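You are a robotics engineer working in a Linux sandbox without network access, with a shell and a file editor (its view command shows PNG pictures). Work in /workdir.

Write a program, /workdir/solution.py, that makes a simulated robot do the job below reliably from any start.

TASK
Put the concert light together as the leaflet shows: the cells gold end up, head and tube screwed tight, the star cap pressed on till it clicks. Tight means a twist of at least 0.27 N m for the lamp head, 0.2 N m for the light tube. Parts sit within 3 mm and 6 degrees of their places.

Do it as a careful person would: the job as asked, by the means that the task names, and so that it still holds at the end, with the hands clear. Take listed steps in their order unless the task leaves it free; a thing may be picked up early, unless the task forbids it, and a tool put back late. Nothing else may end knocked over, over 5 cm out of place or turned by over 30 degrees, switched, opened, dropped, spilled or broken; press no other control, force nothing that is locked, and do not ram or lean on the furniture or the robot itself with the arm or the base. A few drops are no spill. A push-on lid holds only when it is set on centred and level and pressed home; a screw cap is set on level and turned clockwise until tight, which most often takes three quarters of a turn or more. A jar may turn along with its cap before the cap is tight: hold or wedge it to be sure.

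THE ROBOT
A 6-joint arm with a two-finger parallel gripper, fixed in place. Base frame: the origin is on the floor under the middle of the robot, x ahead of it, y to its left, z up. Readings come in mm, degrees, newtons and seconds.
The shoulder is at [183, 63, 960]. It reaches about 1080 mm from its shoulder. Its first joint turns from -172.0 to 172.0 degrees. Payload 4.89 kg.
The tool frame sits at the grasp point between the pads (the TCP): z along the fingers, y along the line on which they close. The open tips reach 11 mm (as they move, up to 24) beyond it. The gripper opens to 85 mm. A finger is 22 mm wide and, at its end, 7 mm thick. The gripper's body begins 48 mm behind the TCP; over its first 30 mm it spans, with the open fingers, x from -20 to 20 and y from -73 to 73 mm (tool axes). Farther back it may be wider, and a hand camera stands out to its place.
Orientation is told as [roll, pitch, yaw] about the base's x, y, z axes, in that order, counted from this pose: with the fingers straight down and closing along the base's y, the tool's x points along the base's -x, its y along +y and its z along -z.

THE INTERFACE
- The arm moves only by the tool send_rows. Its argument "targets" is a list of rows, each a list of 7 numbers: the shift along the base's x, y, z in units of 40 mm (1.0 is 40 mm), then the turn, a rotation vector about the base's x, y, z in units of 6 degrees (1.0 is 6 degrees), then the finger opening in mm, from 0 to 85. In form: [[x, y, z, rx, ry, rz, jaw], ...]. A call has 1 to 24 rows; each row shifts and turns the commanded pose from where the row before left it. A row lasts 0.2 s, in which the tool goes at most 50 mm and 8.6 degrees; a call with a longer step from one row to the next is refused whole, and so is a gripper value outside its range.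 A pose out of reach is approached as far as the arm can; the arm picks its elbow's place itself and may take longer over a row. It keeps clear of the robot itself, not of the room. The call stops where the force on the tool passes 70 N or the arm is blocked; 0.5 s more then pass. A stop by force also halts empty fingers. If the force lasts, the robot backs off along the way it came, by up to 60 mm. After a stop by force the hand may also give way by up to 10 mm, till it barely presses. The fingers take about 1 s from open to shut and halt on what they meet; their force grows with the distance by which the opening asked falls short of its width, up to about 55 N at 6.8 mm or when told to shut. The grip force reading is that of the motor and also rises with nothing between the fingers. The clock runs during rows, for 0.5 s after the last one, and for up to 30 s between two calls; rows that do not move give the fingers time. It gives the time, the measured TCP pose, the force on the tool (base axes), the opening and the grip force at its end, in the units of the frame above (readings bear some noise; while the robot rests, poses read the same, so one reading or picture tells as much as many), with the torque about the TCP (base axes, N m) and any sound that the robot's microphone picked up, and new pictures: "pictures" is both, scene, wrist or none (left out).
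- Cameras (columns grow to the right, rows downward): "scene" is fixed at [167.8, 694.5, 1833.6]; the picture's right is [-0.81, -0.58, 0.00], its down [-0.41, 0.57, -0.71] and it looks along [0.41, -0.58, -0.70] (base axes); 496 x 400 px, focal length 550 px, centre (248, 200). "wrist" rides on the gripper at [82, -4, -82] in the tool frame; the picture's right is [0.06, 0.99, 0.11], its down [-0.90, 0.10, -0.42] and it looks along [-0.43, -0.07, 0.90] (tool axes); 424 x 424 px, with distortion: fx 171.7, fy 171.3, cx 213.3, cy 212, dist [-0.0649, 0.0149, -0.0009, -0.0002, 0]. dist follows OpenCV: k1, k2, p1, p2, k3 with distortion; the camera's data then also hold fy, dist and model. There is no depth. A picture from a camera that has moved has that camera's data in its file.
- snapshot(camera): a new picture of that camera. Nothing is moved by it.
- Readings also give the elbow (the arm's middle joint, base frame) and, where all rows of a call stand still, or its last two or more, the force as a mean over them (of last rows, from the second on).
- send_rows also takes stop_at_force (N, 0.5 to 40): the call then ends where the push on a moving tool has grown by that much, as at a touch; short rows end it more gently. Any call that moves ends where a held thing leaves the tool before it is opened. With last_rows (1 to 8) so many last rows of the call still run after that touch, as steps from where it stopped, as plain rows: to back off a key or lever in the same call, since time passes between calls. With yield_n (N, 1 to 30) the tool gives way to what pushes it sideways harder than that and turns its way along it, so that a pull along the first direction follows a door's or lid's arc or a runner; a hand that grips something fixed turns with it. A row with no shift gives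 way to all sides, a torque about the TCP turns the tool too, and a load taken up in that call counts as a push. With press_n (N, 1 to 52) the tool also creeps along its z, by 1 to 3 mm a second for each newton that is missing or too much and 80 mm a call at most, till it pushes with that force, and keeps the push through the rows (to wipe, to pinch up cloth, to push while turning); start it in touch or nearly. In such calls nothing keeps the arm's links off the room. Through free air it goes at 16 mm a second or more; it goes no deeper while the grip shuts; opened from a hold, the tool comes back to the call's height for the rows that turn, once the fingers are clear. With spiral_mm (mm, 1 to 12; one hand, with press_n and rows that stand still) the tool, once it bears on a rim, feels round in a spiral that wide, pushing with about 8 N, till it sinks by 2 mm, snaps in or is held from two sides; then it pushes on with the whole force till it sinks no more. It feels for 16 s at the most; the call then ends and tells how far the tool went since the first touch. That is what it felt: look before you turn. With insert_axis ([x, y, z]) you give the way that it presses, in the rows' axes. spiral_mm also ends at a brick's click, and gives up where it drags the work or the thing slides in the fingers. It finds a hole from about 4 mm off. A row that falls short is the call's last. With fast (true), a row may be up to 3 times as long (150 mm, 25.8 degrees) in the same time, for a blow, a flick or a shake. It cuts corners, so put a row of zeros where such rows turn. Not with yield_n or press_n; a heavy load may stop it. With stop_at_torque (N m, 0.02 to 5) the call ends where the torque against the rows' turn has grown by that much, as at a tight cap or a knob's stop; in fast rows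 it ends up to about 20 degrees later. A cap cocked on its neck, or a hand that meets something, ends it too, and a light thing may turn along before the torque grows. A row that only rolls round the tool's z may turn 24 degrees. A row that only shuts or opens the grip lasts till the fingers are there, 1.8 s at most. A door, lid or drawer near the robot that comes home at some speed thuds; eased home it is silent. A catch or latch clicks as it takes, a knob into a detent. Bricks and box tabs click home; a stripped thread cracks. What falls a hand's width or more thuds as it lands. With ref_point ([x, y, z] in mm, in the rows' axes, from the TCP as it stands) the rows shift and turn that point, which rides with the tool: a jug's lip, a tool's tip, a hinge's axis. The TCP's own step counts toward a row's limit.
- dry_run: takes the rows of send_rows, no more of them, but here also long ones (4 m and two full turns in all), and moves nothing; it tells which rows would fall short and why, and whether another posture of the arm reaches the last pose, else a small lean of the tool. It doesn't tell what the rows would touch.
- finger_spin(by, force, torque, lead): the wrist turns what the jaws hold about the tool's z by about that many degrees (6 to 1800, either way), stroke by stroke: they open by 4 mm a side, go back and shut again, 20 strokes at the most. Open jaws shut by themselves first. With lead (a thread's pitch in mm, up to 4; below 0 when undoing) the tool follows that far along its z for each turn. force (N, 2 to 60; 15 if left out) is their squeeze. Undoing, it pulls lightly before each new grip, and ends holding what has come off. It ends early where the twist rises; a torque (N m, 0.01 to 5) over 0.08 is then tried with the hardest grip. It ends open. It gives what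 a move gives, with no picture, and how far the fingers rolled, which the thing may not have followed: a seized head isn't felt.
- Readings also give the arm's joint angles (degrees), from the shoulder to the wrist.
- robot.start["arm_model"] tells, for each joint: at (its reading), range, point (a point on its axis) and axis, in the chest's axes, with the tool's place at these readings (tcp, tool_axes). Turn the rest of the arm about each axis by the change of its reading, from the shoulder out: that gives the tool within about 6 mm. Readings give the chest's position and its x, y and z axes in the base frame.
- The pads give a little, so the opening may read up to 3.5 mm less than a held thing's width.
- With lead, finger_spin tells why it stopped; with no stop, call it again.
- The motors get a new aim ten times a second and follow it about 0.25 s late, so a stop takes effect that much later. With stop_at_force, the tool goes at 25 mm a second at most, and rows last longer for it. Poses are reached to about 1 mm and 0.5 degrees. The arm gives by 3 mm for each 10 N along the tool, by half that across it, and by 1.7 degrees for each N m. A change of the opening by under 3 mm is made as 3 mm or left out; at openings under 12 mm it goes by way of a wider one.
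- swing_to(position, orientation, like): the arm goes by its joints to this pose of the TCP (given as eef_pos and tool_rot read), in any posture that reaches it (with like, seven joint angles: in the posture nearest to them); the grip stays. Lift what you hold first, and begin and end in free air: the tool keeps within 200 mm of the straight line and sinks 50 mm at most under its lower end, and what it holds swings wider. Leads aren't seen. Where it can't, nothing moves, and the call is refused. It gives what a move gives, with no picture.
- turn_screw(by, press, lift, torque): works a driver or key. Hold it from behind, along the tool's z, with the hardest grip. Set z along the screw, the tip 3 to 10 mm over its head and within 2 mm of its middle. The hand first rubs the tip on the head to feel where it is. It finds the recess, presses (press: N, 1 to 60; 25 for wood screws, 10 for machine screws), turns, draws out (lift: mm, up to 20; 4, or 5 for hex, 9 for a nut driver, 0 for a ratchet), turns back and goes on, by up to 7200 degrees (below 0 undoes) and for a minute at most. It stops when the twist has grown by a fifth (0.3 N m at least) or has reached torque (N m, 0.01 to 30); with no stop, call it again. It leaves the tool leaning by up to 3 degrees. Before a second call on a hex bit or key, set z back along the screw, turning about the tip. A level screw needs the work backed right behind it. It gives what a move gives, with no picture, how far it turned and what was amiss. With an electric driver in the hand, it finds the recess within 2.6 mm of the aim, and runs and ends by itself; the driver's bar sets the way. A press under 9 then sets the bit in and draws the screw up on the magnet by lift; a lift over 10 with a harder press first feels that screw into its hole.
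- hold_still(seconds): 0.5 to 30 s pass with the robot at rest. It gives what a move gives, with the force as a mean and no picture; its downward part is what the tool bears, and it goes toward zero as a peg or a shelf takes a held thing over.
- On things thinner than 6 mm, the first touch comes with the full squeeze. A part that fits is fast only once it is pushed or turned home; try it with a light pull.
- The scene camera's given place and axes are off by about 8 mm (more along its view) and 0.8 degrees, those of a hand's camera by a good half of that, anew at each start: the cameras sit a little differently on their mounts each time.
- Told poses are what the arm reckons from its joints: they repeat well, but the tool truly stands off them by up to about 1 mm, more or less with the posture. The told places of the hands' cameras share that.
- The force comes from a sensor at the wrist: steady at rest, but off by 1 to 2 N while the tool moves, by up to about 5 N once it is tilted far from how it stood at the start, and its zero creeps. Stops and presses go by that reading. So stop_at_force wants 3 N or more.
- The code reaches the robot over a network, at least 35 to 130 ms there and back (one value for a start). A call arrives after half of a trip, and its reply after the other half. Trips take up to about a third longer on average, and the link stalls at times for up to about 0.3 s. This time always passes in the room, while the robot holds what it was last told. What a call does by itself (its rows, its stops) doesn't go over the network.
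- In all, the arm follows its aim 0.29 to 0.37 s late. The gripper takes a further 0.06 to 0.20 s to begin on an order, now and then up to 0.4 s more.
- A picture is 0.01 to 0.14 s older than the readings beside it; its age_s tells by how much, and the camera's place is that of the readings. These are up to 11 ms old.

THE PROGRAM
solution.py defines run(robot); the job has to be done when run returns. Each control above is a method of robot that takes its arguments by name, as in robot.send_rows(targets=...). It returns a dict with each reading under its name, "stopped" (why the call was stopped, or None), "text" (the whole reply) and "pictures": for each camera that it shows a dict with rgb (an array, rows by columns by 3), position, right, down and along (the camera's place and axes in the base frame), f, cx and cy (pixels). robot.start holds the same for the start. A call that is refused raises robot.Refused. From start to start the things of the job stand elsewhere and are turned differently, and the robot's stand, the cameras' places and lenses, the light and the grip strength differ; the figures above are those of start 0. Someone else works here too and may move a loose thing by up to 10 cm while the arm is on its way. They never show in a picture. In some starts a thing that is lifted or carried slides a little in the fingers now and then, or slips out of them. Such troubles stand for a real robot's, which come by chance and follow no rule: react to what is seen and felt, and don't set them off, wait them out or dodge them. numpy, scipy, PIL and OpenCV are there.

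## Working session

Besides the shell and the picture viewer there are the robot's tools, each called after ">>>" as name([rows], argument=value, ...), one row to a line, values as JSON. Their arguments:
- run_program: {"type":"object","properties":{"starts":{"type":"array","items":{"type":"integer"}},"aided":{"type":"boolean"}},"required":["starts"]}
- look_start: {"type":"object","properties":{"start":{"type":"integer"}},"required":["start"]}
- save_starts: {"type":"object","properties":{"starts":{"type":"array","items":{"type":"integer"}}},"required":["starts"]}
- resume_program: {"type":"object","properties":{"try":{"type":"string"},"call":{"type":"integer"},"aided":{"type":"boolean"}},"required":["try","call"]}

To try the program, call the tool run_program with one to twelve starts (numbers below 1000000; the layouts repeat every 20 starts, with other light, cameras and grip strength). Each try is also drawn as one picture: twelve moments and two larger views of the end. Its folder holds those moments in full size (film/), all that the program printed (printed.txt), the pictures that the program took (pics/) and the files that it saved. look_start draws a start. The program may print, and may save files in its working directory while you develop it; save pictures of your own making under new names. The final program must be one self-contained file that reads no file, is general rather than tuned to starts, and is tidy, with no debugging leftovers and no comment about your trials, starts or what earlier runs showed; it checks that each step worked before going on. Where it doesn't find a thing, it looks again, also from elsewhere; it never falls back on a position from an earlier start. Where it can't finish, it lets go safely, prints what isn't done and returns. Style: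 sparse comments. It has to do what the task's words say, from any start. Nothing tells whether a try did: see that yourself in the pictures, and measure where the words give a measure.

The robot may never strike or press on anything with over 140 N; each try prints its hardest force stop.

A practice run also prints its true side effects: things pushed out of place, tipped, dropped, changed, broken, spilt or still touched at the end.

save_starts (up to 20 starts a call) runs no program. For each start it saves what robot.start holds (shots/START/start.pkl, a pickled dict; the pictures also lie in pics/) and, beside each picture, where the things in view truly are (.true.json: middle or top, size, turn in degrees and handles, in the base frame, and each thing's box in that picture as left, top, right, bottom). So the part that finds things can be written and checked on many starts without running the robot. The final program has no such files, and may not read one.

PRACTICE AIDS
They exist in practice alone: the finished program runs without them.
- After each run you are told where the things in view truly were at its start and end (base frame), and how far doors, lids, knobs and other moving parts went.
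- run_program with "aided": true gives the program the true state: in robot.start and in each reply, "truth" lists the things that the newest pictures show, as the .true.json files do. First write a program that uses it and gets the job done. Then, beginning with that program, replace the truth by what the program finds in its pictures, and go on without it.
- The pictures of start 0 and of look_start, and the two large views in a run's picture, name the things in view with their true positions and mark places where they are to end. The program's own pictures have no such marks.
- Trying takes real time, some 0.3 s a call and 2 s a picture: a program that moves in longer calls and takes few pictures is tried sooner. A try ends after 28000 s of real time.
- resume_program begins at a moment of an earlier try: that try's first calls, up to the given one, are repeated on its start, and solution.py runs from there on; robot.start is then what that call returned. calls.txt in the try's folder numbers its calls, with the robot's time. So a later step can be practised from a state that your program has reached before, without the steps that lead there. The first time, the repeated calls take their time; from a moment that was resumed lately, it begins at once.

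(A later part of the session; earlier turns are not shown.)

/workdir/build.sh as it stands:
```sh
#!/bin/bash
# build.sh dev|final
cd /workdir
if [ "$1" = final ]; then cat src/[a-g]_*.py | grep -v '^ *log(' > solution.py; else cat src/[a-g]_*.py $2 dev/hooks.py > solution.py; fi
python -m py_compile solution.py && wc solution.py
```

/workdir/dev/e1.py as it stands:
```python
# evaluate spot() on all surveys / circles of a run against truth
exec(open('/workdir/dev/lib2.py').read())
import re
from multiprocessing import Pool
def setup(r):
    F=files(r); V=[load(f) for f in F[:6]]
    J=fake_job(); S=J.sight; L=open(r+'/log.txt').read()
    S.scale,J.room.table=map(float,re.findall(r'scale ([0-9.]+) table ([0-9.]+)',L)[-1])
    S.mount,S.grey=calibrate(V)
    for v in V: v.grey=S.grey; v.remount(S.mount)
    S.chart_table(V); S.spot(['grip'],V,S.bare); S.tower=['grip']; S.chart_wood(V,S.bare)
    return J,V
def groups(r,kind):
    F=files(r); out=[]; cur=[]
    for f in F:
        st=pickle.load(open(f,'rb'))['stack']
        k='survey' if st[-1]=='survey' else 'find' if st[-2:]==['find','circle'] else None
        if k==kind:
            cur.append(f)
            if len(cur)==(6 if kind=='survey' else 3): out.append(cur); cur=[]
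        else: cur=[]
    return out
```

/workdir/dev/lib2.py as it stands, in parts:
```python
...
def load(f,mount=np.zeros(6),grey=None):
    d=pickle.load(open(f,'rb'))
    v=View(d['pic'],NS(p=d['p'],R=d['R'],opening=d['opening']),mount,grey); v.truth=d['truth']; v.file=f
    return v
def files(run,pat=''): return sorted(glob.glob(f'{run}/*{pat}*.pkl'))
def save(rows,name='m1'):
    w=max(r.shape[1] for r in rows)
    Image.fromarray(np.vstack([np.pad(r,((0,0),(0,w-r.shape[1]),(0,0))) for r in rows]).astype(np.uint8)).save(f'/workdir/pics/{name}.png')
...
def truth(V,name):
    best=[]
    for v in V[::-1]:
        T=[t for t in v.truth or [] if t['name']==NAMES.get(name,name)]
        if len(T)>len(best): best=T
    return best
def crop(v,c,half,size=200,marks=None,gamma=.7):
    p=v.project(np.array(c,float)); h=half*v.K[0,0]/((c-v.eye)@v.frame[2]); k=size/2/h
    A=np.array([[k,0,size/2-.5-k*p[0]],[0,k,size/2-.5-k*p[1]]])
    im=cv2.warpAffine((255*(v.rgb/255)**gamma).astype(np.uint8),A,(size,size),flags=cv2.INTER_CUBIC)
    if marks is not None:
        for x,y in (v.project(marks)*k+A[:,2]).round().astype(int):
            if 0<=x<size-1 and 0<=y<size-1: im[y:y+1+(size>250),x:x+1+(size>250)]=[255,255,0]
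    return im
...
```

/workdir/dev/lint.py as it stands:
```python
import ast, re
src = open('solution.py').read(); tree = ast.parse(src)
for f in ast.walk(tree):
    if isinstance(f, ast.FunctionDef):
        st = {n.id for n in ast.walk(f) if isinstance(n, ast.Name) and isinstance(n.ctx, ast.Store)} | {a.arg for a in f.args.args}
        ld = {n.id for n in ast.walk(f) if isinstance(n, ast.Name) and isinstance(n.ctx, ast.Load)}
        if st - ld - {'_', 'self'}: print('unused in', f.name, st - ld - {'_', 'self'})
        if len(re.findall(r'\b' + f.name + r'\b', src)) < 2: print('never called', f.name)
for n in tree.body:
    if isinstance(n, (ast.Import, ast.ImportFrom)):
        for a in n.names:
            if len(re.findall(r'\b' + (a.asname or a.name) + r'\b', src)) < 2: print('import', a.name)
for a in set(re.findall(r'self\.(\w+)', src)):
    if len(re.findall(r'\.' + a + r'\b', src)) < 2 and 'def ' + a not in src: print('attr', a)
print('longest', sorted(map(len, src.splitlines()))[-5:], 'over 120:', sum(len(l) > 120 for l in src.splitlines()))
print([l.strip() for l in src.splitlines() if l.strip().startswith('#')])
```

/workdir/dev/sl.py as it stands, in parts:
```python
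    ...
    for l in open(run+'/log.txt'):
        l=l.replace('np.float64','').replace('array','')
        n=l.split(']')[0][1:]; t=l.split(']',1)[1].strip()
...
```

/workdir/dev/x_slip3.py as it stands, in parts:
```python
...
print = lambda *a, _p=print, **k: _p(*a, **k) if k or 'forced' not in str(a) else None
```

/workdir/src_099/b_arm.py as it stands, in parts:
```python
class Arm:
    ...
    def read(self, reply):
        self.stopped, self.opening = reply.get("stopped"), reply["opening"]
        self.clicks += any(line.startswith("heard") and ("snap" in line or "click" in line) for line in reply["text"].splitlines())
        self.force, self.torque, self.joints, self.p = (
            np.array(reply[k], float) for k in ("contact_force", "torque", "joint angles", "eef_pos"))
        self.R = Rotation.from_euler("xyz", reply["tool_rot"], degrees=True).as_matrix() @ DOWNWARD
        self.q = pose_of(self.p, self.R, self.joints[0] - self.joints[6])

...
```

View /workdir/pics/m1.png

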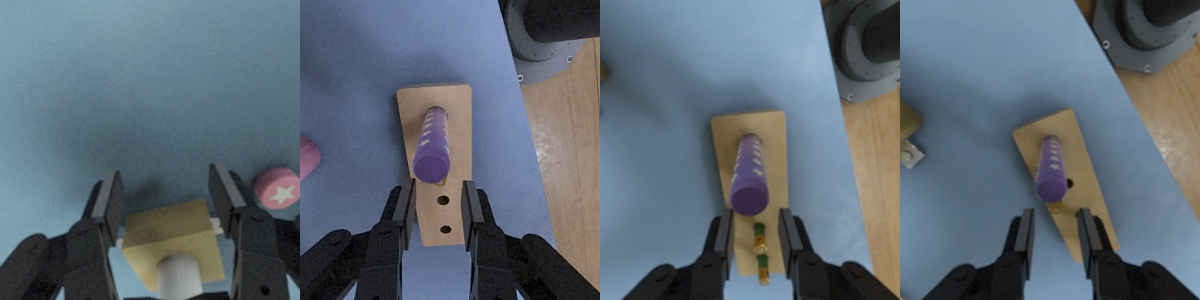

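>>> run_program(starts=[244,257,241,242,245,246,251,255,256,258], aided=true)

```text
start 244: the program ran to its end; ended at 809 s after 525 calls; force stops 0; side effects: none; picture: runs/105_start244/film.png
truly, at the start (base frame, mm): slim cell middle [601.0, 156.0, 768.0], turned -63.0 degrees; slim cell middle [593.0, 116.0, 768.0], turned 158.0 degrees; slim cell middle [584.0, 76.0, 768.0], turned -148.0 degrees; glitter rod middle [575.0, 33.0, 794.0], turned -150.0 degrees; lamp head middle [499.0, -201.0, 764.0], turned -130.0 degrees; light tube middle [372.0, -464.0, 758.0], turned 155.0 degrees; star cap middle [420.0, -197.0, 750.0], turned -168.0 degrees; light grip middle [578.0, -163.0, 791.0], turned -100.0 degrees; cell holder middle [588.0, 96.0, 752.0], turned -102.0 degrees; leaflet middle [887.0, -157.0, 879.0], turned -109.0 degrees
truly, at the end (base frame, mm): slim cell middle [576.0, -155.0, 828.0], turned -137.0 degrees; slim cell middle [573.0, -169.0, 828.0], turned 73.0 degrees; slim cell middle [585.0, -141.0, 799.0], turned 96.0 degrees; glitter rod middle [575.0, 33.0, 794.0], turned -150.0 degrees; lamp head middle [499.0, -201.0, 764.0], turned -130.0 degrees; light tube middle [421.0, -511.0, 797.0], turned 23.0 degrees; star cap middle [420.0, -197.0, 750.0], turned -168.0 degrees; light grip middle [578.0, -163.0, 791.0], turned -100.0 degrees; cell holder middle [588.0, 96.0, 752.0], turned -102.0 degrees; leaflet middle [887.0, -157.0, 879.0], turned -109.0 degrees
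Setback: the arm was stopped on its way (stopped in row 12: the held thing left the tool; the commanded pose is now the measured one).
Setback: there is no room to grasp the cell 3.
Setback: there is no room to grasp the cell 3.
Setback: there is no room to grasp the cell 3.
Setback: there is no room to grasp the cell 3.
Setback: there is no room to grasp the cell 3.
Setback: there is no room to grasp the cell 3.
Setback: there is no room to grasp the cell 3.
Not done: cell 3, head, rod, tube, cap

start 257: the program ran to its end; ended at 1477 s after 954 calls; force stops 0; side effects: none; picture: runs/105_start257/film.png
truly, at the start (base frame, mm): slim cell middle [533.0, 240.0, 774.0], turned -49.0 degrees; slim cell middle [529.0, 199.0, 774.0], turned -3.0 degrees; slim cell middle [524.0, 158.0, 774.0], turned -45.0 degrees; glitter rod middle [519.0, 115.0, 800.0], turned 95.0 degrees; lamp head middle [766.0, 42.0, 770.0], turned 162.0 degrees; light tube middle [587.0, -165.0, 764.0], turned 63.0 degrees; star cap middle [809.0, -178.0, 756.0], turned 78.0 degrees; cell holder middle [526.0, 179.0, 758.0], turned -96.0 degrees; light grip middle [664.0, 11.0, 797.0], turned -80.0 degrees
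truly, at the end (base frame, mm): glitter rod middle [663.0, 12.0, 915.0], turned -165.0 degrees; lamp head middle [664.0, 11.0, 854.0], turned 32.0 degrees; light tube middle [664.0, 11.0, 922.0], turned -144.0 degrees; star cap middle [664.0, 11.0, 981.0], turned 74.0 degrees; light grip middle [664.0, 11.0, 797.0], turned 98.0 degrees; leaflet middle [924.0, 81.0, 879.0], turned -88.0 degrees; cell holder middle [526.0, 179.0, 758.0], turned -96.0 degrees
The concert light is put together.

start 241: the program ran to its end; ended at 497 s after 313 calls; force stops 0; side effects: none; picture: runs/105_start241/film.png
truly, at the start (base frame, mm): slim cell middle [597.0, -21.0, 763.0], turned -106.0 degrees; slim cell middle [587.0, -59.0, 763.0], turned 20.0 degrees; slim cell middle [577.0, -98.0, 763.0], turned -147.0 degrees; glitter rod middle [566.0, -138.0, 788.0], turned 76.0 degrees; lamp head middle [624.0, -408.0, 759.0], turned 118.0 degrees; light tube middle [524.0, -487.0, 753.0], turned 123.0 degrees; star cap middle [397.0, -414.0, 746.0], turned -70.0 degrees; light grip middle [540.0, -240.0, 786.0], turned -99.0 degrees; cell holder middle [582.0, -79.0, 748.0], turned -105.0 degrees; leaflet middle [819.0, -303.0, 861.0], turned -94.0 degrees
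truly, at the end (base frame, mm): slim cell middle [597.0, -21.0, 763.0], turned -106.0 degrees; slim cell middle [587.0, -59.0, 763.0], turned 20.0 degrees; slim cell middle [550.0, -220.0, 793.0], turned -71.0 degrees; glitter rod middle [566.0, -138.0, 788.0], turned 76.0 degrees; lamp head middle [624.0, -408.0, 759.0], turned 118.0 degrees; light tube middle [511.0, -481.0, 791.0], turned 165.0 degrees; star cap middle [397.0, -414.0, 746.0], turned -70.0 degrees; light grip middle [540.0, -240.0, 786.0], turned -99.0 degrees; cell holder middle [582.0, -79.0, 748.0], turned -105.0 degrees; leaflet middle [819.0, -303.0, 861.0], turned -94.0 degrees
Setback: there is no room to grasp the cell 1.
Setback: there is no room to grasp the cell 1.
Setback: there is no room to grasp the cell 1.
Setback: there is no room to grasp the cell 1.
Setback: there is no room to grasp the cell 1.
Setback: there is no room to grasp the cell 1.
Setback: there is no room to grasp the cell 1.
Not done: cell 1, cell 2, cell 3, head, rod, tube, cap

start 242: the program ran to its end; ended at 1456 s after 888 calls; force stops 0; side effects: none; picture: runs/105_start242/film.png
truly, at the start (base frame, mm): slim cell middle [579.0, 42.0, 762.0], turned 1.0 degrees; slim cell middle [578.0, 4.0, 762.0], turned 156.0 degrees; slim cell middle [577.0, -35.0, 762.0], turned 39.0 degrees; glitter rod middle [577.0, -75.0, 786.0], turned -129.0 degrees; lamp head middle [649.0, -525.0, 758.0], turned -30.0 degrees; light tube middle [495.0, -355.0, 752.0], turned -91.0 degrees; star cap middle [350.0, -586.0, 745.0], turned 6.0 degrees; light grip middle [559.0, -268.0, 784.0], turned -96.0 degrees; leaflet middle [772.0, -204.0, 863.0], turned -97.0 degrees; cell holder middle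 [578.0, -15.0, 747.0], turned -91.0 degrees
truly, at the end (base frame, mm): glitter rod middle [671.0, -185.0, 744.0], turned -6.0 degrees; lamp head middle [559.0, -268.0, 836.0], turned 111.0 degrees; light tube middle [450.0, -421.0, 788.0], turned 29.0 degrees; star cap middle [350.0, -586.0, 745.0], turned 6.0 degrees; leaflet middle [772.0, -204.0, 863.0], turned -97.0 degrees; light grip middle [559.0, -268.0, 784.0], turned 52.0 degrees; cell holder middle [578.0, -15.0, 747.0], turned -91.0 degrees
Setback: the head has moved.
Setback: the fingers missed the head.
Setback: there is no room to grasp the head.
Setback: there is no room to grasp the rod.
Setback: there is no room to grasp the rod.
Setback: there is no room to grasp the rod.
Setback: there is no room to grasp the rod.
Setback: there is no room to grasp the rod.
Setback: there is no room to grasp the rod.
Setback: there is no room to grasp the rod.
Not done: rod, tube, cap

start 245: the program ran to its end; ended at 1219 s after 870 calls; force stops 0; side effects: wr cell0 was dropped, not set down; picture: runs/105_start245/film.png
truly, at the start (base frame, mm): slim cell middle [592.0, 61.0, 761.0], turned 116.0 degrees; slim cell middle [611.0, 25.0, 761.0], turned -117.0 degrees; slim cell middle [630.0, -11.0, 761.0], turned -1.0 degrees; glitter rod middle [651.0, -48.0, 787.0], turned 10.0 degrees; lamp head middle [842.0, -44.0, 757.0], turned 9.0 degrees; light tube middle [695.0, -272.0, 751.0], turned 116.0 degrees; star cap middle [878.0, -304.0, 744.0], turned 40.0 degrees
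truly, at the end (base frame, mm): glitter rod middle [651.0, -48.0, 787.0], turned 10.0 degrees; lamp head middle [732.0, -145.0, 847.0], turned -1.0 degrees; light tube middle [631.0, -300.0, 789.0], turned 39.0 degrees; star cap middle [878.0, -304.0, 744.0], turned 40.0 degrees; light grip middle [733.0, -137.0, 784.0], turned -85.0 degrees
Setback: the head was not found.
Setback: the head was not found.
Setback: the head was not found.
Setback: found no free way for the arm.
Setback: the head was not found.
Setback: the head was not found.
Setback: the head was not found.
Not done: head, rod, tube, cap

start 246: the program ran to its end; ended at 1198 s after 887 calls; force stops 0; side effects: none; picture: runs/105_start246/film.png
truly, at the start (base frame, mm): slim cell middle [566.0, -13.0, 761.0], turned -122.0 degrees; slim cell middle [544.0, -46.0, 761.0], turned 80.0 degrees; slim cell middle [523.0, -78.0, 761.0], turned 67.0 degrees; glitter rod middle [500.0, -113.0, 786.0], turned 98.0 degrees; lamp head middle [820.0, -414.0, 757.0], turned 82.0 degrees; light tube middle [582.0, -547.0, 752.0], turned -43.0 degrees; star cap middle [526.0, -254.0, 744.0], turned -48.0 degrees; cell holder middle [533.0, -62.0, 746.0], turned -124.0 degrees
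truly, at the end (base frame, mm): glitter rod middle [632.0, -192.0, 896.0], turned -38.0 degrees; lamp head middle [632.0, -192.0, 838.0], turned -35.0 degrees; light tube middle [632.0, -192.0, 903.0], turned 101.0 degrees; star cap middle [632.0, -192.0, 959.0], turned -36.0 degrees; light grip middle [632.0, -192.0, 784.0], turned 2.0 degrees; cell holder middle [533.0, -62.0, 746.0], turned -124.0 degrees; leaflet middle [937.0, -129.0, 858.0], turned -107.0 degrees
The concert light is put together.

start 251: the program ran to its end; ended at 2624 s after 1968 calls; force stops 0; side effects: none; picture: runs/105_start251/film.png
truly, at the start (base frame, mm): slim cell middle [708.0, 113.0, 764.0], turned -34.0 degrees; slim cell middle [708.0, 74.0, 764.0], turned 96.0 degrees; slim cell middle [708.0, 35.0, 764.0], turned 117.0 degrees; glitter rod middle [708.0, -5.0, 788.0], turned 77.0 degrees; lamp head middle [615.0, -473.0, 760.0], turned 58.0 degrees; light tube middle [600.0, -257.0, 754.0], turned -161.0 degrees; star cap middle [796.0, -149.0, 747.0], turned -152.0 degrees; cell holder middle [708.0, 55.0, 749.0], turned -90.0 degrees; light grip middle [693.0, -124.0, 786.0], turned -89.0 degrees
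truly, at the end (base frame, mm): glitter rod middle [693.0, -124.0, 896.0], turned -129.0 degrees; lamp head middle [693.0, -124.0, 839.0], turned 144.0 degrees; light tube middle [693.0, -124.0, 903.0], turned 116.0 degrees; light grip middle [693.0, -124.0, 786.0], turned 107.0 degrees
Setback: the head did not come tight.
Setback: the cap was not found.
Setback: the cap was not found.
Setback: found no free way for the arm.
Setback: found no free way for the arm.
Setback: the cap was not found.
Setback: the cap was not found.
Setback: the cap was not found.
Not done: cap

start 255: the program ran to its end; ended at 1631 s after 1080 calls; force stops 0; side effects: none; picture: runs/105_start255/film.png
truly, at the start (base frame, mm): slim cell middle [572.0, -1.0, 765.0], turned -176.0 degrees; slim cell middle [589.0, -36.0, 765.0], turned -24.0 degrees; slim cell middle [606.0, -70.0, 765.0], turned 67.0 degrees; glitter rod middle [624.0, -107.0, 789.0], turned 31.0 degrees; lamp head middle [359.0, -657.0, 761.0], turned -42.0 degrees; light tube middle [514.0, -447.0, 756.0], turned 1.0 degrees; star cap middle [410.0, -546.0, 748.0], turned 175.0 degrees; light grip middle [517.0, -309.0, 787.0], turned -99.0 degrees; cell holder middle [598.0, -53.0, 750.0], turned -64.0 degrees; leaflet middle [815.0, -315.0, 883.0], turned -112.0 degrees
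truly, at the end (base frame, mm): glitter rod middle [518.0, -309.0, 897.0], turned -39.0 degrees; lamp head middle [518.0, -310.0, 840.0], turned -65.0 degrees; light tube middle [518.0, -310.0, 904.0], turned -124.0 degrees; star cap middle [518.0, -310.0, 959.0], turned 167.0 degrees; light grip middle [518.0, -310.0, 787.0], turned 121.0 degrees; leaflet middle [815.0, -315.0, 883.0], turned -112.0 degrees; cell holder middle [598.0, -53.0, 750.0], turned -64.0 degrees
The concert light is put together.

start 256: the program ran to its end; ended at 1059 s after 686 calls; force stops 0; side effects: none; picture: runs/105_start256/film.png
truly, at the start (base frame, mm): slim cell middle [631.0, 252.0, 759.0], turned 67.0 degrees; slim cell middle [654.0, 218.0, 759.0], turned 6.0 degrees; slim cell middle [677.0, 184.0, 759.0], turned -120.0 degrees; glitter rod middle [702.0, 148.0, 785.0], turned -172.0 degrees; lamp head middle [546.0, -105.0, 755.0], turned -75.0 degrees; light tube middle [671.0, -327.0, 749.0], turned 160.0 degrees; star cap middle [659.0, -168.0, 741.0], turned 37.0 degrees; light grip middle [669.0, -46.0, 783.0], turned -86.0 degrees
truly, at the end (base frame, mm): glitter rod middle [669.0, -46.0, 901.0], turned 40.0 degrees; lamp head middle [669.0, -46.0, 839.0], turned 22.0 degrees; light tube middle [669.0, -46.0, 908.0], turned 112.0 degrees; star cap middle [669.0, -46.0, 967.0], turned 48.0 degrees; light grip middle [669.0, -46.0, 783.0], turned 20.0 degrees; leaflet middle [904.0, -67.0, 864.0], turned -95.0 degrees; cell holder middle [666.0, 201.0, 743.0], turned -56.0 degrees
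The concert light is put together.

start 258: the program ran to its end; ended at 1545 s after 934 calls; force stops 0; side effects: none; picture: runs/105_start258/film.png
truly, at the start (base frame, mm): slim cell middle [534.0, 70.0, 759.0], turned -125.0 degrees; slim cell middle [551.0, 32.0, 759.0], turned -21.0 degrees; slim cell middle [568.0, -5.0, 759.0], turned -24.0 degrees; glitter rod middle [586.0, -45.0, 785.0], turned -175.0 degrees; lamp head middle [713.0, -74.0, 754.0], turned 75.0 degrees; light tube middle [526.0, -266.0, 749.0], turned 5.0 degrees; star cap middle [721.0, -298.0, 741.0], turned 96.0 degrees; light grip middle [655.0, -194.0, 782.0], turned -86.0 degrees
truly, at the end (base frame, mm): glitter rod middle [655.0, -194.0, 900.0], turned -41.0 degrees; lamp head middle [655.0, -194.0, 839.0], turned 119.0 degrees; light tube middle [655.0, -194.0, 907.0], turned 26.0 degrees; star cap middle [655.0, -194.0, 966.0], turned 111.0 degrees; light grip middle [655.0, -194.0, 782.0], turned 171.0 degrees; leaflet middle [962.0, -152.0, 873.0], turned -90.0 degrees; cell holder middle [560.0, 13.0, 743.0], turned -65.0 degrees
Setback: the arm was stopped on its way (stopped in row 6: the held thing left the tool; the commanded pose is now the measured one).
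Setback: the arm was stopped on its way (stopped in row 6: the held thing left the tool; the commanded pose is now the measured one).
The concert light is put together.
```

```bash
cd /workdir; for r in 244 241 242 245 251; do echo "== $r"; sed 's/np.float64//g; s/array//g' runs/105_start$r/log.txt | grep "SLIP\|held thing\|tight" | cut -c1-120; done; sed 's/np.float64//g; s/array//g' runs/105_start242/log.txt | awk '/SLIP head/{f=1} /placed head/{f=0} f' | grep -v "inspect" | cut -c1-190 | head -40;  for r in 244 241; do sed 's/np.float64//g; s/array//g' runs/105_start$r/log.txt | tail -5 | head -2 | cut -c1-200; done; cat > dev/e12.py <<'EOF'
exec(open('dev/e1.py').read())
ims=[]
for run,n in (('105_start244','cell'),('105_start241','cell'),('105_start242','rod'),('105_start245','head'),('105_start251','cap')):
    F=files('runs/'+run)[::-1]; got=[]
    for f in F[:60]:
        v=load(f); T=truth([v],n)
        if T:
            t=min(T,key=lambda t:abs(t['centre'][2]-796)); c=np.array(t['centre']); got.append((norm(c-v.eye),crop(v,c,70,250),t))
    got.sort(key=lambda g:g[0]); print(run,got[0][2] if got else None)
    if got: ims.append(got[0][1])
save([np.hstack(ims)])
EOF
python dev/e12.py
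```

```text
== 244
[104] SLIP cell 1 [601.3 156.3 871.5]
[183] SLIP cell 2 [ 573.  -168.5  921.8]
[254] SETBACK the arm was stopped on its way (stopped in row 12: the held thing left the tool; the commanded pose is now
[374] SLIP cell 3 [ 587.1 -165.1  924. ]
== 241
[63] SLIP tube [ 519.5 -487.7  836.2]
[162] SLIP cell 1 [ 547.2 -241.4  904.3]
== 242
[105] SLIP cell 1 [578.3  42.5 818.7]
[289] SLIP head [ 576.6 -319.1  880.4]
[728] SLIP rod [ 559.  -266.8  979.2]
== 245
[114] SLIP cell 1 [ 740.6 -136.6  901.3]
[268] SLIP head [ 733.  -137.4  892. ]
== 251
[63] SLIP tube [ 591.9 -254.   833.8]
[161] SLIP cell 1 [705.9  17.2 905.2]
[259] SLIP cell 2 [707.5  34.7 913.8]
[785] SETBACK the head did not come tight
[1466] SLIP cap [ 686.7 -142.3 1024.1]
[289] SLIP head [ 576.6 -319.1  880.4]
[289] SETBACK the arm was stopped on its way (forced)
[309]    spot ['head'] []
[309]    spot ['head'] [((1.14), ([ 646.6, -315.9,  754. ]), ([ 0.63, -0.78,  0.  ])), ((1.06), ([ 652. , -321.2,  757.1]), ([ 0.,  0., -1.]))]
[318]    spot ['head'] [((1.1), ([ 644.3, -312.7,  757.1]), ([ 0.,  0., -1.])), ((1.03), ([ 648.6, -309.7,  749.7]), ([0.9 , 0.44, 0.  ]))]
[318] found head err [-2.7  4.3 -0.9] tilt 119
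[318] rearrange head [ 639.01 -319.04  777.45   27.66  -23.04   50.2 ] 46.09574468085107 54 [ 567.82 -440.27  762.05   53.69   -5.79  -96.15]
[322]    still [-3.01 -3.2   2.17] 0.18 [0.68]
[322] SETBACK the head has moved
[342]    spot ['head'] [((1.11), ([ 648.1, -308.8,  754. ]), ([0.88, 0.48, 0.  ])), ((1.11), ([ 644.7, -312.7,  757.1]), ([ 0.,  0., -1.]))]
[342] found head err [ 1.1  8.2 -4. ] tilt 119
[342] rearrange head [ 630.04 -326.18  770.36   37.13  -32.03 -160.53] 56.09574468085107 45 [ 567.41 -444.02  771.37   44.74   -4.82  -96.15]
[347]    still [ 0.3   2.13 -0.91] 0.27 [0.85]
[350]    still [-1.23 -1.86 -0.15] 0.15 [0.67]
[351]    gripped head 47.3 of 36.1 [-11.1    0.35  16.01] [ 0.7  -0.    0.71]
[351] SETBACK the fingers missed the head
[371]    spot ['head'] [((1.13), ([ 645.8, -323.9,  754. ]), ([ 1.  , -0.08,  0.  ])), ((1.02), ([ 638.8, -323.2,  754. ]), ([-0.99,  0.14,  0.  ]))]
[380]    spot ['head'] [((1.15), ([ 640.5, -323.6,  754. ]), ([ 0.99, -0.11,  0.  ])), ((1.07), ([ 645.4, -322.7,  757.1]), ([ 0.,  0., -1.]))]
[380] found head err [-0.5  0.4 -4. ] tilt 120
[380] rearrange head [ 627.21 -329.13  771.29   15.2   -37.63 -193.17] 56.09574468085107 35 [ 568.64 -432.59  772.37   34.8    -3.75  -96.15]
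[385]    still [ 0.15 -0.53  0.37] 0.35 [0.81]
[388]    still [ 0.05 -1.61  0.83] 0.3 [0.76]
[389]    gripped head 35.6 of 36.1 [-17.61  -0.17  10.72] [0.82 0.   0.58]
[395]    set down 0.7273287611677688 [-0.6 -0.9  0.8] stopped in row 12: the force on the tool changed by as much as was asked; the commanded pose now lies on the row's line, as far along as
[406]    spot ['head'] [((0.99), ([ 574.5, -420.4,  754. ]), ([-0.13,  0.99,  0.  ])), ((0.93), ([ 574.9, -421.2,  757.1]), ([ 0.,  0., -1.]))]
[406] found head err [ 0.5  0.6 -4. ] tilt 120
[406] rearrange head [ 573.69 -414.78  766.68  -14.87   -1.99   97.62] 56.09574468085107 15 [ 575.68 -420.61  766.4     1.61   14.91   -6.15]
[410]    still [2.3  0.   0.61] 0.38 [0.67]
[416]    still [ 0.83 -0.24  0.22] 0.38 [0.71]
[417]    gripped head 36.1 of 36.1 [22.46 -0.26 19.32] [-0.97 -0.   -0.26]
[423]    set down 0.5984793441108422 [-0.7  0.8  1.3] stopped in row 11: the force on the tool changed by as much as was asked; the commanded pose now lies on the row's line, as far along as
[434]    spot ['head'] [((1.07), ([ 566.9, -421. ,  754. ]), ([1., 0., 0.])), ((1.0), ([ 563.7, -419.4,  757.1]), ([ 0.,  0., -1.]))]
[434] found head err [-1.1  0.  -4. ] tilt 120
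[434] rearrange head [ 572.62 -420.96  766.68   -0.02   15.      0.09] 56.09574468085107 15 [ 575.68 -420.61  766.4     1.61   14.91   -6.15]
[439]    still [0.72 1.07 0.19] 0.32 [0.81]
[443]    still [-1.68  0.98 -0.46] 0.28 [0.83]
[444]    gripped head 36.1 of 36.1 [22.77 -0.22 19.67] [-0.97 -0.   -0.26]
[448]    set down 0.7984793441108877 [-0.5 -0.5  1. ] stopped in row 11: the force on the tool changed by as much as was asked; the commanded pose now lies on the row's line, as far along as
[459]    spot ['head'] [((1.07), ([ 569.2, -419.1,  754. ]), ([ 1.  , -0.01,  0.  ])), ((0.96), ([ 565.3, -417. ,  757.1]), ([ 0.,  0., -1.]))]
[459] found head err [-0.8 -0.1 -4. ] tilt 120
[523]    spot ['cell 3'] [((0.96), ([ 585.8, -141.8,  786.2]), ([0., 0., 1.])), ((0.67), ([ 585.7, -146. ,  769.2]), ([0.99, 0.12, 0.  ]))]
[523] found cell 3 err [  0.8  -0.8 -12.8] tilt 0
[311]    spot ['cell 1'] [((1.08), ([ 550.2, -220.7,  780.6]), ([0., 0., 1.])), ((0.79), ([ 535.6, -225.7,  762.8]), ([0., 0., 1.]))]
[311] found cell 1 err [  0.2  -0.7 -12.4] tilt 0
105_start244 {'name': 'slim cell', 'centre': [585.0, -141.0, 799.0], 'size': [11.0, 11.0, 46.0], 'yaw': 96.0, 'tilt': 0, 'foot_top_z': [776.0, 822.0]}
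105_start241 {'name': 'slim cell', 'centre': [597.0, -21.0, 763.0], 'size': [10.0, 10.0, 44.0], 'yaw': -106.0, 'tilt': 0, 'foot_top_z': [741.0, 785.0]}
105_start242 {'name': 'glitter rod', 'centre': [577.0, -75.0, 786.0], 'size': [15.0, 15.0, 91.0], 'yaw': -129.0, 'tilt': 0, 'foot_top_z': [740.0, 831.0]}
105_start245 {'name': 'lamp head', 'centre': [732.0, -145.0, 847.0], 'size': [39.0, 39.0, 45.0], 'yaw': -1.0, 'tilt': 21, 'foot_top_z': [818.0, 876.0]}
105_start251 {'name': 'star cap', 'centre': [1204.0, 238.0, 752.0], 'size': [32.0, 32.0, 17.0], 'yaw': 97.0, 'tilt': 73, 'foot_top_z': [729.0, 776.0]}
```

View /workdir/pics/m1.png

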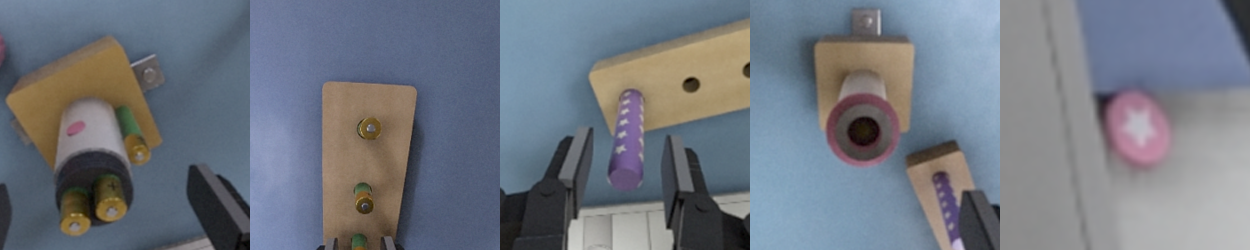

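```bash
cd /workdir && ./build.sh final && python dev/lint.py; wc -l solution.py; cat solution.py | sed -n 1,420p
```

```text
 1206  7446 60013 solution.py
never called run
longest [131, 131, 131, 134, 140] over 120: 20
['# At scale 1, from the foot up: where each section ends, its radius and its colour.', "# The holes in a part's top: how many, how far off its axis, and their radius.", '# Edges of a wide open finger, its link and the palm, in tool axes.', '# Middle and spread of each colour, as logarithms: red to blue, green to both, brightness to that of the table.', '# Seen through the standing tube, the table is only a little redder than round about.', '# At scale 1: how high a part stands in its holder, and how deep.', "# At scale 1: how far above a part's foot the fingertips go, when it stands and when it lies.", '# What a part goes onto, and at scale 1 how deep: when it is let go, and in the end.', "# The twist to be felt, in N m: at least, with a margin for the sensor's noise, and if the grip holds still for it."]
1206 solution.py
"""Puts the concert light together: cells, lamp head, glitter rod, light tube, star cap.

Lengths are in mm, angles in degrees. A pose is (x, y, z, lean about x, lean about y, yaw).
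"""
from copy import copy
from dataclasses import dataclass, replace
from functools import cached_property
from itertools import product

import cv2
import numpy as np
from numpy.linalg import norm
from scipy import ndimage
from scipy.spatial import cKDTree
from scipy.spatial.transform import Rotation

UP = np.array([0.0, 0.0, 1.0])
DOWNWARD = np.diag([-1.0, 1.0, -1.0])


class Setback(Exception):
    """A step went wrong and may be tried again."""


def turn(vector):
    return Rotation.from_rotvec(np.radians(vector)).as_matrix()


def heading(angle):
    angle = np.radians(angle)
    return np.stack([np.cos(angle), np.sin(angle), 0 * angle], -1)


def bearing(vector):
    return np.degrees(np.arctan2(vector[1], vector[0]))


def wrap(angle, near=0.0, period=360.0):
    return (angle - near + period / 2) % period - period / 2 + near


def unit(vectors):
    return vectors / np.maximum(norm(vectors, axis=-1, keepdims=True), 1e-9)


def pose(point, yaw, pitch=0.0, roll=0.0):
    """A positive pitch raises the camera's side of the hand."""
    lean = pitch * heading(yaw + 90) + roll * heading(yaw)
    return np.array([*point, lean[0], lean[1], yaw], float)


def pose_of(point, R, near_yaw):
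    side = np.cross(-UP, R[:, 2])
    lean = unit(side) * np.degrees(np.arctan2(norm(side), -R[2, 2]))
    return np.array([*point, lean[0], lean[1], wrap(bearing(-turn(-lean) @ R[:, 0]), near_yaw)])


def axes(q):
    return turn([q[3], q[4], 0]) @ turn(UP * q[5]) @ DOWNWARD


def shifted(q, shift=(0, 0, 0), yaw=0.0):
    return q + np.array([*shift, 0, 0, yaw])


class Arm:
    """Straight moves, touches and the arm's kinematics."""

    def __init__(self, robot):
        self.robot = robot
        self.model = {k: np.array(v, float) for k, v in robot.start["arm_model"].items()}
        self.chest = np.array(robot.start["chest position"], float)
        self.jaw = min(85.0, robot.start["opening"])
        self.clicks = 0
        self.read(robot.start)

    def read(self, reply):
        self.stopped, self.opening = reply.get("stopped"), reply["opening"]
        self.clicks += any(line.startswith("heard") and ("snap" in line or "click" in line) for line in reply["text"].splitlines())
        self.force, self.torque, self.joints, self.p = (
            np.array(reply[k], float) for k in ("contact_force", "torque", "joint angles", "eef_pos"))
        self.R = Rotation.from_euler("xyz", reply["tool_rot"], degrees=True).as_matrix() @ DOWNWARD
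        self.q = pose_of(self.p, self.R, self.joints[0] - self.joints[6])

    def send(self, steps, **options):
        rows = [[float(v) for v in (*np.divide(s[:3], 40), *np.divide(s[3:], 6), self.jaw)] for s in steps]
        for i in range(0, len(rows), 24):
            self.read(self.robot.send_rows(targets=rows[i:i + 24], **options))
            if self.stopped:
                break
        return self.stopped

    def follow(self, path, rest=1, **options):
        path = [self.q, *path]
        steps = [np.r_[b[:3] - a[:3], Rotation.from_matrix(axes(b) @ axes(a).T).as_rotvec(degrees=True)]
                 for a, b in zip(path, path[1:])]
        return self.send(steps + [np.zeros(6)] * rest, **options)

    def move(self, goal, step=40.0, **options):
        way = goal - self.q
        n = int(max(norm(way[:3]) / step, (norm(way[3:5]) + abs(way[5])) / 8)) + 1
        return self.follow(np.linspace(self.q, goal, n + 1)[1:], **options)

    def settle(self, goal, within=0.25):
        """The arm stops a little differently each time, so it comes in anew until it stands close enough."""
        for k in range(1, 9):
            error = goal - self.q
            if norm(error[:2]) < within + 0.015 * k and abs(error[2]) < 0.8 and norm(error[3:5]) < 0.45:
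                break
            aim = self.q + error / (1 if norm(error[:3]) > 1.2 else k)
            self.follow([shifted(aim, UP * 2 + heading(130.0 * k), 2), aim], rest=2)

    def lower(self, depth, step=2.5, force=5):
        n = int(depth / step) + 1
        return self.send([np.r_[-UP * depth / n, 0, 0, 0]] * n + [np.zeros(6)], stop_at_force=force)

    def lift(self, height, step=20.0):
        n = int(height / step) + 1
        return self.send([np.r_[UP * height / n, 0, 0, 0]] * n + [np.zeros(6)])

    def roll(self, angle, rate=20.0, **options):
        """Turns about the tool's own axis, clockwise from above where the angle is positive."""
        n = max(1, int(np.ceil(abs(angle) / rate)))
        return self.send([np.r_[0, 0, 0, self.R[:, 2] * angle / n]] * n, **options)

    def grip(self, jaw):
        self.jaw = float(np.clip(jaw, 0, 85))
        self.send([np.zeros(6)])

    def press(self, force, rows=6, **options):
        return self.send([np.zeros(6)] * rows, press_n=force, **options)

    def feel(self, readings=3):
        """Force and torque, each as a mean."""
        felt = []
        for _ in range(readings):
            self.read(self.robot.hold_still(seconds=0.5))
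            felt.append([self.force, self.torque])
        return np.mean(felt, axis=0)

    def ease(self, zero):
        """Backs off by the arm's own give until it hardly pushes any more."""
        for _ in range(4):
            push = (self.force - zero) @ self.R
            if norm(push) < 4:
                break
            self.send([np.r_[self.R @ (push * [0.15, 0.15, 0.33]), 0, 0, 0], np.zeros(6)])

    def square(self, point):
        """The yaw that puts the last joint in the middle of its range."""
        way = (point[:3] - self.chest - self.model["point"][0])[:2]
        offset = (self.model["tcp"] - self.model["point"][0]) @ self.model["axis"][1]
        return bearing(way) - np.degrees(np.arcsin(min(1.0, offset / norm(way))))

    def chain(self, joints):
        R, t, points, spindles = np.eye(3), self.chest, [], []
        for point, axis, angle in zip(self.model["point"], self.model["axis"], joints - self.model["at"]):
            points.append(R @ point + t)
            spindles.append(R @ axis)
            R = R @ turn(axis * angle)
            t = points[-1] - R @ point
        return np.array(points), np.array(spindles), R @ self.model["tcp"] + t, R @ self.model["tool_axes"].T

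    def posture(self, q):
        """The joints' places at a pose and the least room left in their ranges, or None if out of reach."""
        first = self.square(q)
        joints = np.array([first, 10, 0, 105, 115, 90, first - q[5]])
        for _ in range(30):
            points, spindles, p, R = self.chain(joints)
            error = np.r_[(q[:3] - p) / 300, Rotation.from_matrix(axes(q) @ R.T).as_rotvec()]
            if norm(error) < 0.003:
                room = np.minimum(joints - self.model["range"][:, 0], self.model["range"][:, 1] - joints)
                room[2] = 70 - abs(joints[5] - 90)
                return points, room.min()
            J = np.r_[np.cross(spindles, p - points).T / 300, spindles.T]
            change = np.degrees(J.T @ np.linalg.solve(J @ J.T + 1e-3 * np.eye(6), error))
            joints = joints + change * min(1.0, 20 / np.abs(change).max())
        return None


def reach_of_tips(opening):
    return float(np.interp(opening, [0, 20, 40, 60, 85], [23.5, 23.2, 21.8, 18.5, 11]))


def hand_boxes(opening):
    """The least and greatest corners, in tool axes, of the fingers, their links, the palm, wrist and camera."""
    half, tip = opening / 2, reach_of_tips(opening)
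    finger = [(-11, 11, half, half + 8, tip - 16, tip), (-13, 13, half, half + 17, tip - 38, tip - 16),
              (-20, 20, half, half + 34, -48, tip - 38)]
    boxes = np.array(finger + [(a, b, -d, -c, e, f) for a, b, c, d, e, f in finger]
                     + [(-20, 20, -73, 73, -80, -44), (-62, 42, -45, 45, -200, -72), (40, 112, -28, 28, -125, -64)])
    return boxes[:, 0::2], boxes[:, 1::2]


class Room:
    """What stands on the table, as points that the hand and arm keep away from."""

    def __init__(self, arm):
        self.arm = arm
        self.table = 0.0
        self.fixtures = {"floor": np.zeros((1, 3))}
        self.parts = {}

    def cloud(self, ignore=()):
        return np.concatenate([*self.fixtures.values(), *(p.hull for name, p in self.parts.items() if name not in ignore)])

    def clearance(self, q, opening, ignore=(), load=None):
        R, (low, high) = axes(q), hand_boxes(opening)
        cloud = self.cloud(ignore)
        local = (cloud - q[:3]) @ R
        local = local[norm(local + [0, 0, 80], axis=1) < 200, None]
        gaps = [norm(np.maximum(0, np.maximum(low - local, local - high)), axis=2).min(initial=60),
                q[2] + np.minimum(low * R[2], high * R[2]).sum(1)[6:].min() - self.table]
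        posture = self.arm.posture(q)
        if posture is None or posture[1] < 3:
            return -1.0
        elbow, wrist, offset = posture[0][3:6]
        centre = q[:3] - 242 * R[:, 2]
        links = np.concatenate([np.linspace(elbow, wrist, 10), np.linspace(wrist, offset, 4),
                                np.linspace(offset, centre, 4)])
        tree = cKDTree(cloud)
        stand = links - posture[0][0]
        gaps += [tree.query(links)[0].min() - 62, links[:, 2].min() - 62 - self.table,
                 np.maximum(norm(stand[:, :2], axis=1) - 260, stand[:, 2] + 100).min()]
        if load is not None:
            load = load @ R.T + q[:3]
            gaps += [tree.query(load)[0].min(), load[:, 2].min() - self.table]
        return min(gaps)

    def lowest(self, poses, opening, gap, load=None):
        """By how much these poses have to be raised for all of them to keep that gap."""
        for rise in range(0, 400, 10):
            if all(self.clearance(shifted(q, UP * rise), opening, (), load) >= gap for q in poses):
                return rise
        raise Setback("found no free way for the arm")

    def travel(self, goal, jaw=None, load=None):
        """Goes up, across on the lowest free slope, and down to a pose."""
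        arm = self.arm
        jaw = arm.jaw if jaw is None else jaw
        way = goal - arm.q
        share = np.linspace(0, 1, int(norm(way[:2]) / 20 + norm(way[3:]) / 12) + 2)
        path = arm.q + share[:, None] * way
        path[1:-1, 2] = np.maximum(path[1:-1, 2], self.table + 85)
        openings = [arm.opening] if jaw == arm.jaw else [arm.opening, (arm.opening + jaw) / 2, jaw]
        floor = path[:, 2] + [max(self.lowest([q], opening, 14, load) for opening in openings) for q in path]
        starts = floor[0] + np.arange(0, 400, 10)
        ends = np.max((floor[1:] - np.outer(starts, 1 - share[1:])) / share[1:], axis=1)
        k = np.argmin(starts + ends + 0.5 * abs(starts - ends))
        start, end = path[0], path[-1]
        start[2], end[2] = starts[k], ends[k]
        legs = [start] * bool(start[2] > arm.p[2] + 3) + [end] + [goal] * bool(end[2] > goal[2] + 0.5)
        for leg in legs:
            if leg is end:
                arm.jaw = jaw
            if arm.move(leg, step=40 if load is None else 30):
                raise Setback(f"the arm was stopped on its way ({arm.stopped})")


# At scale 1, from the foot up: where each section ends, its radius and its colour.
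SECTIONS = {"cell": [(32.7, 5.05, "green"), (43.0, 5.05, "gold")],
            "rod": [(95.0, 7.7, "purple")],
            "head": [(34.0, 18.85, "pink"), (44.0, 13.5, "grey")],
            "tube": [(16.2, 16.8, "grey"), (108.0, 16.8, "lilac")],
            "cap": [(6.2, 13.3, "pink"), (17.5, 16.7, "pink")],
            "grip": [(79.6, 16.5, "grey"), (90.0, 15.6, "black")]}
# The holes in a part's top: how many, how far off its axis, and their radius.
HOLES = {"grip": (3, 7.5, 5.35), "head": (1, 0.0, 8.2), "tube": (1, 0.0, 14.2)}


@dataclass
class Part:
    kind: str
    foot: np.ndarray
    axis: np.ndarray
    scale: float
    spin: float = 0.0
    sunk: float = 0.0

    @property
    def sections(self):
        ends = [0.0] + [s[0] * self.scale for s in SECTIONS[self.kind]]
        clear = self.kind == "tube" and not self.lying
        return [(a, b, s[1] * self.scale, "clear" if clear else s[2]) for a, b, s in zip(ends, ends[1:], SECTIONS[self.kind])]

    @property
    def length(self):
        return self.sections[-1][1]

    @property
    def radius(self):
        return max(s[2] for s in self.sections)

    @property
    def top(self):
        return self.foot + self.axis * self.length

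    @property
    def middle(self):
        return self.foot + self.axis * self.length / 2

    @property
    def lying(self):
        return abs(self.axis[2]) < 0.5

    @property
    def upright(self):
        return self.axis[2] > 0.5

    def around(self, angles):
        u = unit(np.cross(UP if self.lying else [0, 1, 0], self.axis))
        return heading(angles)[..., :2] @ [u, np.cross(self.axis, u)]

    def holes(self):
        count, off, _ = HOLES.get(self.kind, (0, 0, 0))
        return self.top + self.around(self.spin + 120.0 * np.arange(count)) * off * self.scale

    @cached_property
    def hull(self):
        ring = self.around(np.arange(0, 360, 20)) * self.radius
        return (np.linspace(self.foot, self.top, int(self.length / 7) + 2)[:, None] + ring).reshape(-1, 3)

    def overlaps(self, other):
        own, others = (np.linspace(p.foot, p.top, 9)[2:-2, :2] for p in (self, other))
        return norm(own[:, None] - others, axis=2).min() < 0.7 * (self.radius + other.radius)

    def moved(self, shift):
        return replace(self, foot=self.foot + shift)

    def carried(self, R, p):
        return replace(self, foot=R @ self.foot + p, axis=R @ self.axis)

    def varied(self, change):
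        """Shifted, tilted about its middle, spun and scaled."""
        axis, scale = turn(change[3:6]) @ self.axis, self.scale + change[7]
        foot = self.middle + change[:3] - axis * self.length / 2 * scale / self.scale
        return replace(self, foot=foot, axis=axis, scale=scale, spin=self.spin + change[6])

    def outline(self, eye):
        """Points on the rims and flanks as seen from there, and the way that the edge runs at each."""
        off = np.cross(self.axis, np.cross(eye - self.foot, self.axis))
        rims = [(centre, HOLES[self.kind][2] * self.scale) for centre in self.holes()]
        points, ways = [], []
        for a, b, radius, _ in self.sections:
            rims += [(self.foot + self.axis * h, radius) for h in (a, b)]
            near = min(0.9, radius / norm(off))
            heights = np.linspace(a, b, int((b - a) / self.scale / 2.5 + 2.1))[1:-1, None]
            for side in (-1, 1):
                out = near * unit(off) + side * np.sqrt(1 - near ** 2) * np.cross(self.axis, unit(off))
                points.append(self.foot + radius * out + heights * self.axis)
                ways.append(self.axis + 0 * heights)
        for centre, radius in rims:
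            out = self.around(np.linspace(0, 360, int(2 * radius / self.scale + 10.15), endpoint=False))
            points.append(centre + radius * out)
            ways.append(np.cross(self.axis, out))
        return np.concatenate(points), np.concatenate(ways)

    def covers(self, points, eye, margin):
        """For each section, which of the points it hides from the eye."""
        start, way = points - self.foot, unit(eye - points)
        height, climb = start @ self.axis, way @ self.axis + 1e-9
        start, way = start - np.outer(height, self.axis), way - np.outer(climb, self.axis)
        nearest = -(start * way).sum(1) / ((way * way).sum(1) + 1e-9)
        hidden = []
        for a, b, radius, _ in self.sections:
            low, high = np.sort([(max(a, self.sunk) - height) / climb, (b - height) / climb], axis=0)
            t = np.clip(nearest, np.maximum(low, 0), high)
            hidden.append((b > self.sunk) & (high > 0.3) & (norm(start + t[:, None] * way, axis=1) < radius + margin))
        return np.array(hidden)

    def patches(self, eye):
        """Points across the part's picture and just round it, each with the section that shows there, or -1."""
        way = unit(self.middle - eye)
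        across = unit(np.cross(way, self.axis))
        wide, long, step = self.radius + 6, self.radius + self.length / 2 + 6, np.sqrt(self.radius * self.length) / 8
        grid = np.mgrid[-wide:wide:step, -long:long:step].reshape(2, -1).T
        points = self.middle + grid @ [across, np.cross(way, across)]
        behind = eye + 3 * (points - eye)
        inside = self.covers(behind, eye, -0.8)
        farness = [abs((a + b) / 2 - (eye - self.foot) @ self.axis) for a, b, _, _ in self.sections]
        section = np.where(inside.any(0), np.where(inside.T, farness, np.inf).argmin(1), -1)
        gap = cKDTree(grid[section >= 0]).query(grid)[0]
        kept = (gap == 0) | (abs(gap - 3 - step) <= step / 2)
        return points[kept], section[kept]


# Edges of a wide open finger, its link and the palm, in tool axes.
FINGER_EDGES = [((-10.9, 42.7, -23.5), (-10.9, 42.7, 4.5)), ((10.25, 43.5, 8.6), (10.25, 47.5, 8.95)),
                ((11.05, 49.2, -24.0), (11.05, 49.2, -6.0)), ((11.15, 43.95, -23.0), (11.15, 43.95, 6.0)),
                ((11.55, 44.7, -26.8), (11.55, 47.6, -26.8)), ((-5.9, 42.7, 11.2), (6.1, 42.4, 10.55)),
                ((10.7, 8.5, -48.6), (10.7, 14.0, -48.6)), ((17.35, 44.5, -49.4), (17.35, 39.1, -55.8))]
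# Middle and spread of each colour, as logarithms: red to blue, green to both, brightness to that of the table.
TONES = {"blue": ((-0.37, 0.03, 0.0), (0.09, 0.05, 0.5)), "wood": ((0.56, 0.1, 0.05), (0.18, 0.12, 0.45)),
         "pink": ((0.27, -0.33, 0.1), (0.12, 0.08, 0.5)), "purple": ((-0.25, -0.4, 0.1), (0.12, 0.1, 0.4)),
         "lilac": ((-0.03, -0.05, 0.55), (0.05, 0.025, 0.25)), "grey": ((0.03, 0.02, 0.25), (0.08, 0.03, 0.4)),
         "black": ((-0.04, 0.0, -0.95), (0.14, 0.06, 0.35)), "green": ((0.3, 0.5, -0.6), (0.3, 0.13, 0.45)),
         "gold": ((1.35, 0.35, -0.25), (0.45, 0.16, 0.45))}


def sample(image, pixels, how=cv2.INTER_LINEAR):
    grid = pixels.reshape(-1, *pixels.shape[-2:]).astype(np.float32)
    return cv2.remap(image, grid, None, how).reshape(pixels.shape[:-1] + image.shape[2:])


class View:
    """A picture of the hand's camera and the place from which it was taken."""

    def __init__(self, picture, arm, mount, grey):
        self.rgb = np.ascontiguousarray(picture["rgb"], np.uint8)
        self.K = np.array([[picture["f"], 0, picture["cx"]], [0, picture["fy"], picture["cy"]], [0, 0, 1]])
        self.dist = np.array(picture["dist"], float)
        self.told = np.array(picture["position"], float)
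        self.told_frame = Rotation.from_matrix([picture[k] for k in ("right", "down", "along")]).as_matrix()
        self.p, self.R, self.opening, self.grey = arm.p, arm.R, arm.opening, grey
        self.remount(mount)

    def remount(self, mount):
        self.eye = self.told + mount[:3] @ self.told_frame
        self.frame = turn(mount[3:]).T @ self.told_frame
        self.free = np.ones(self.rgb.shape[:2], np.float32)
```

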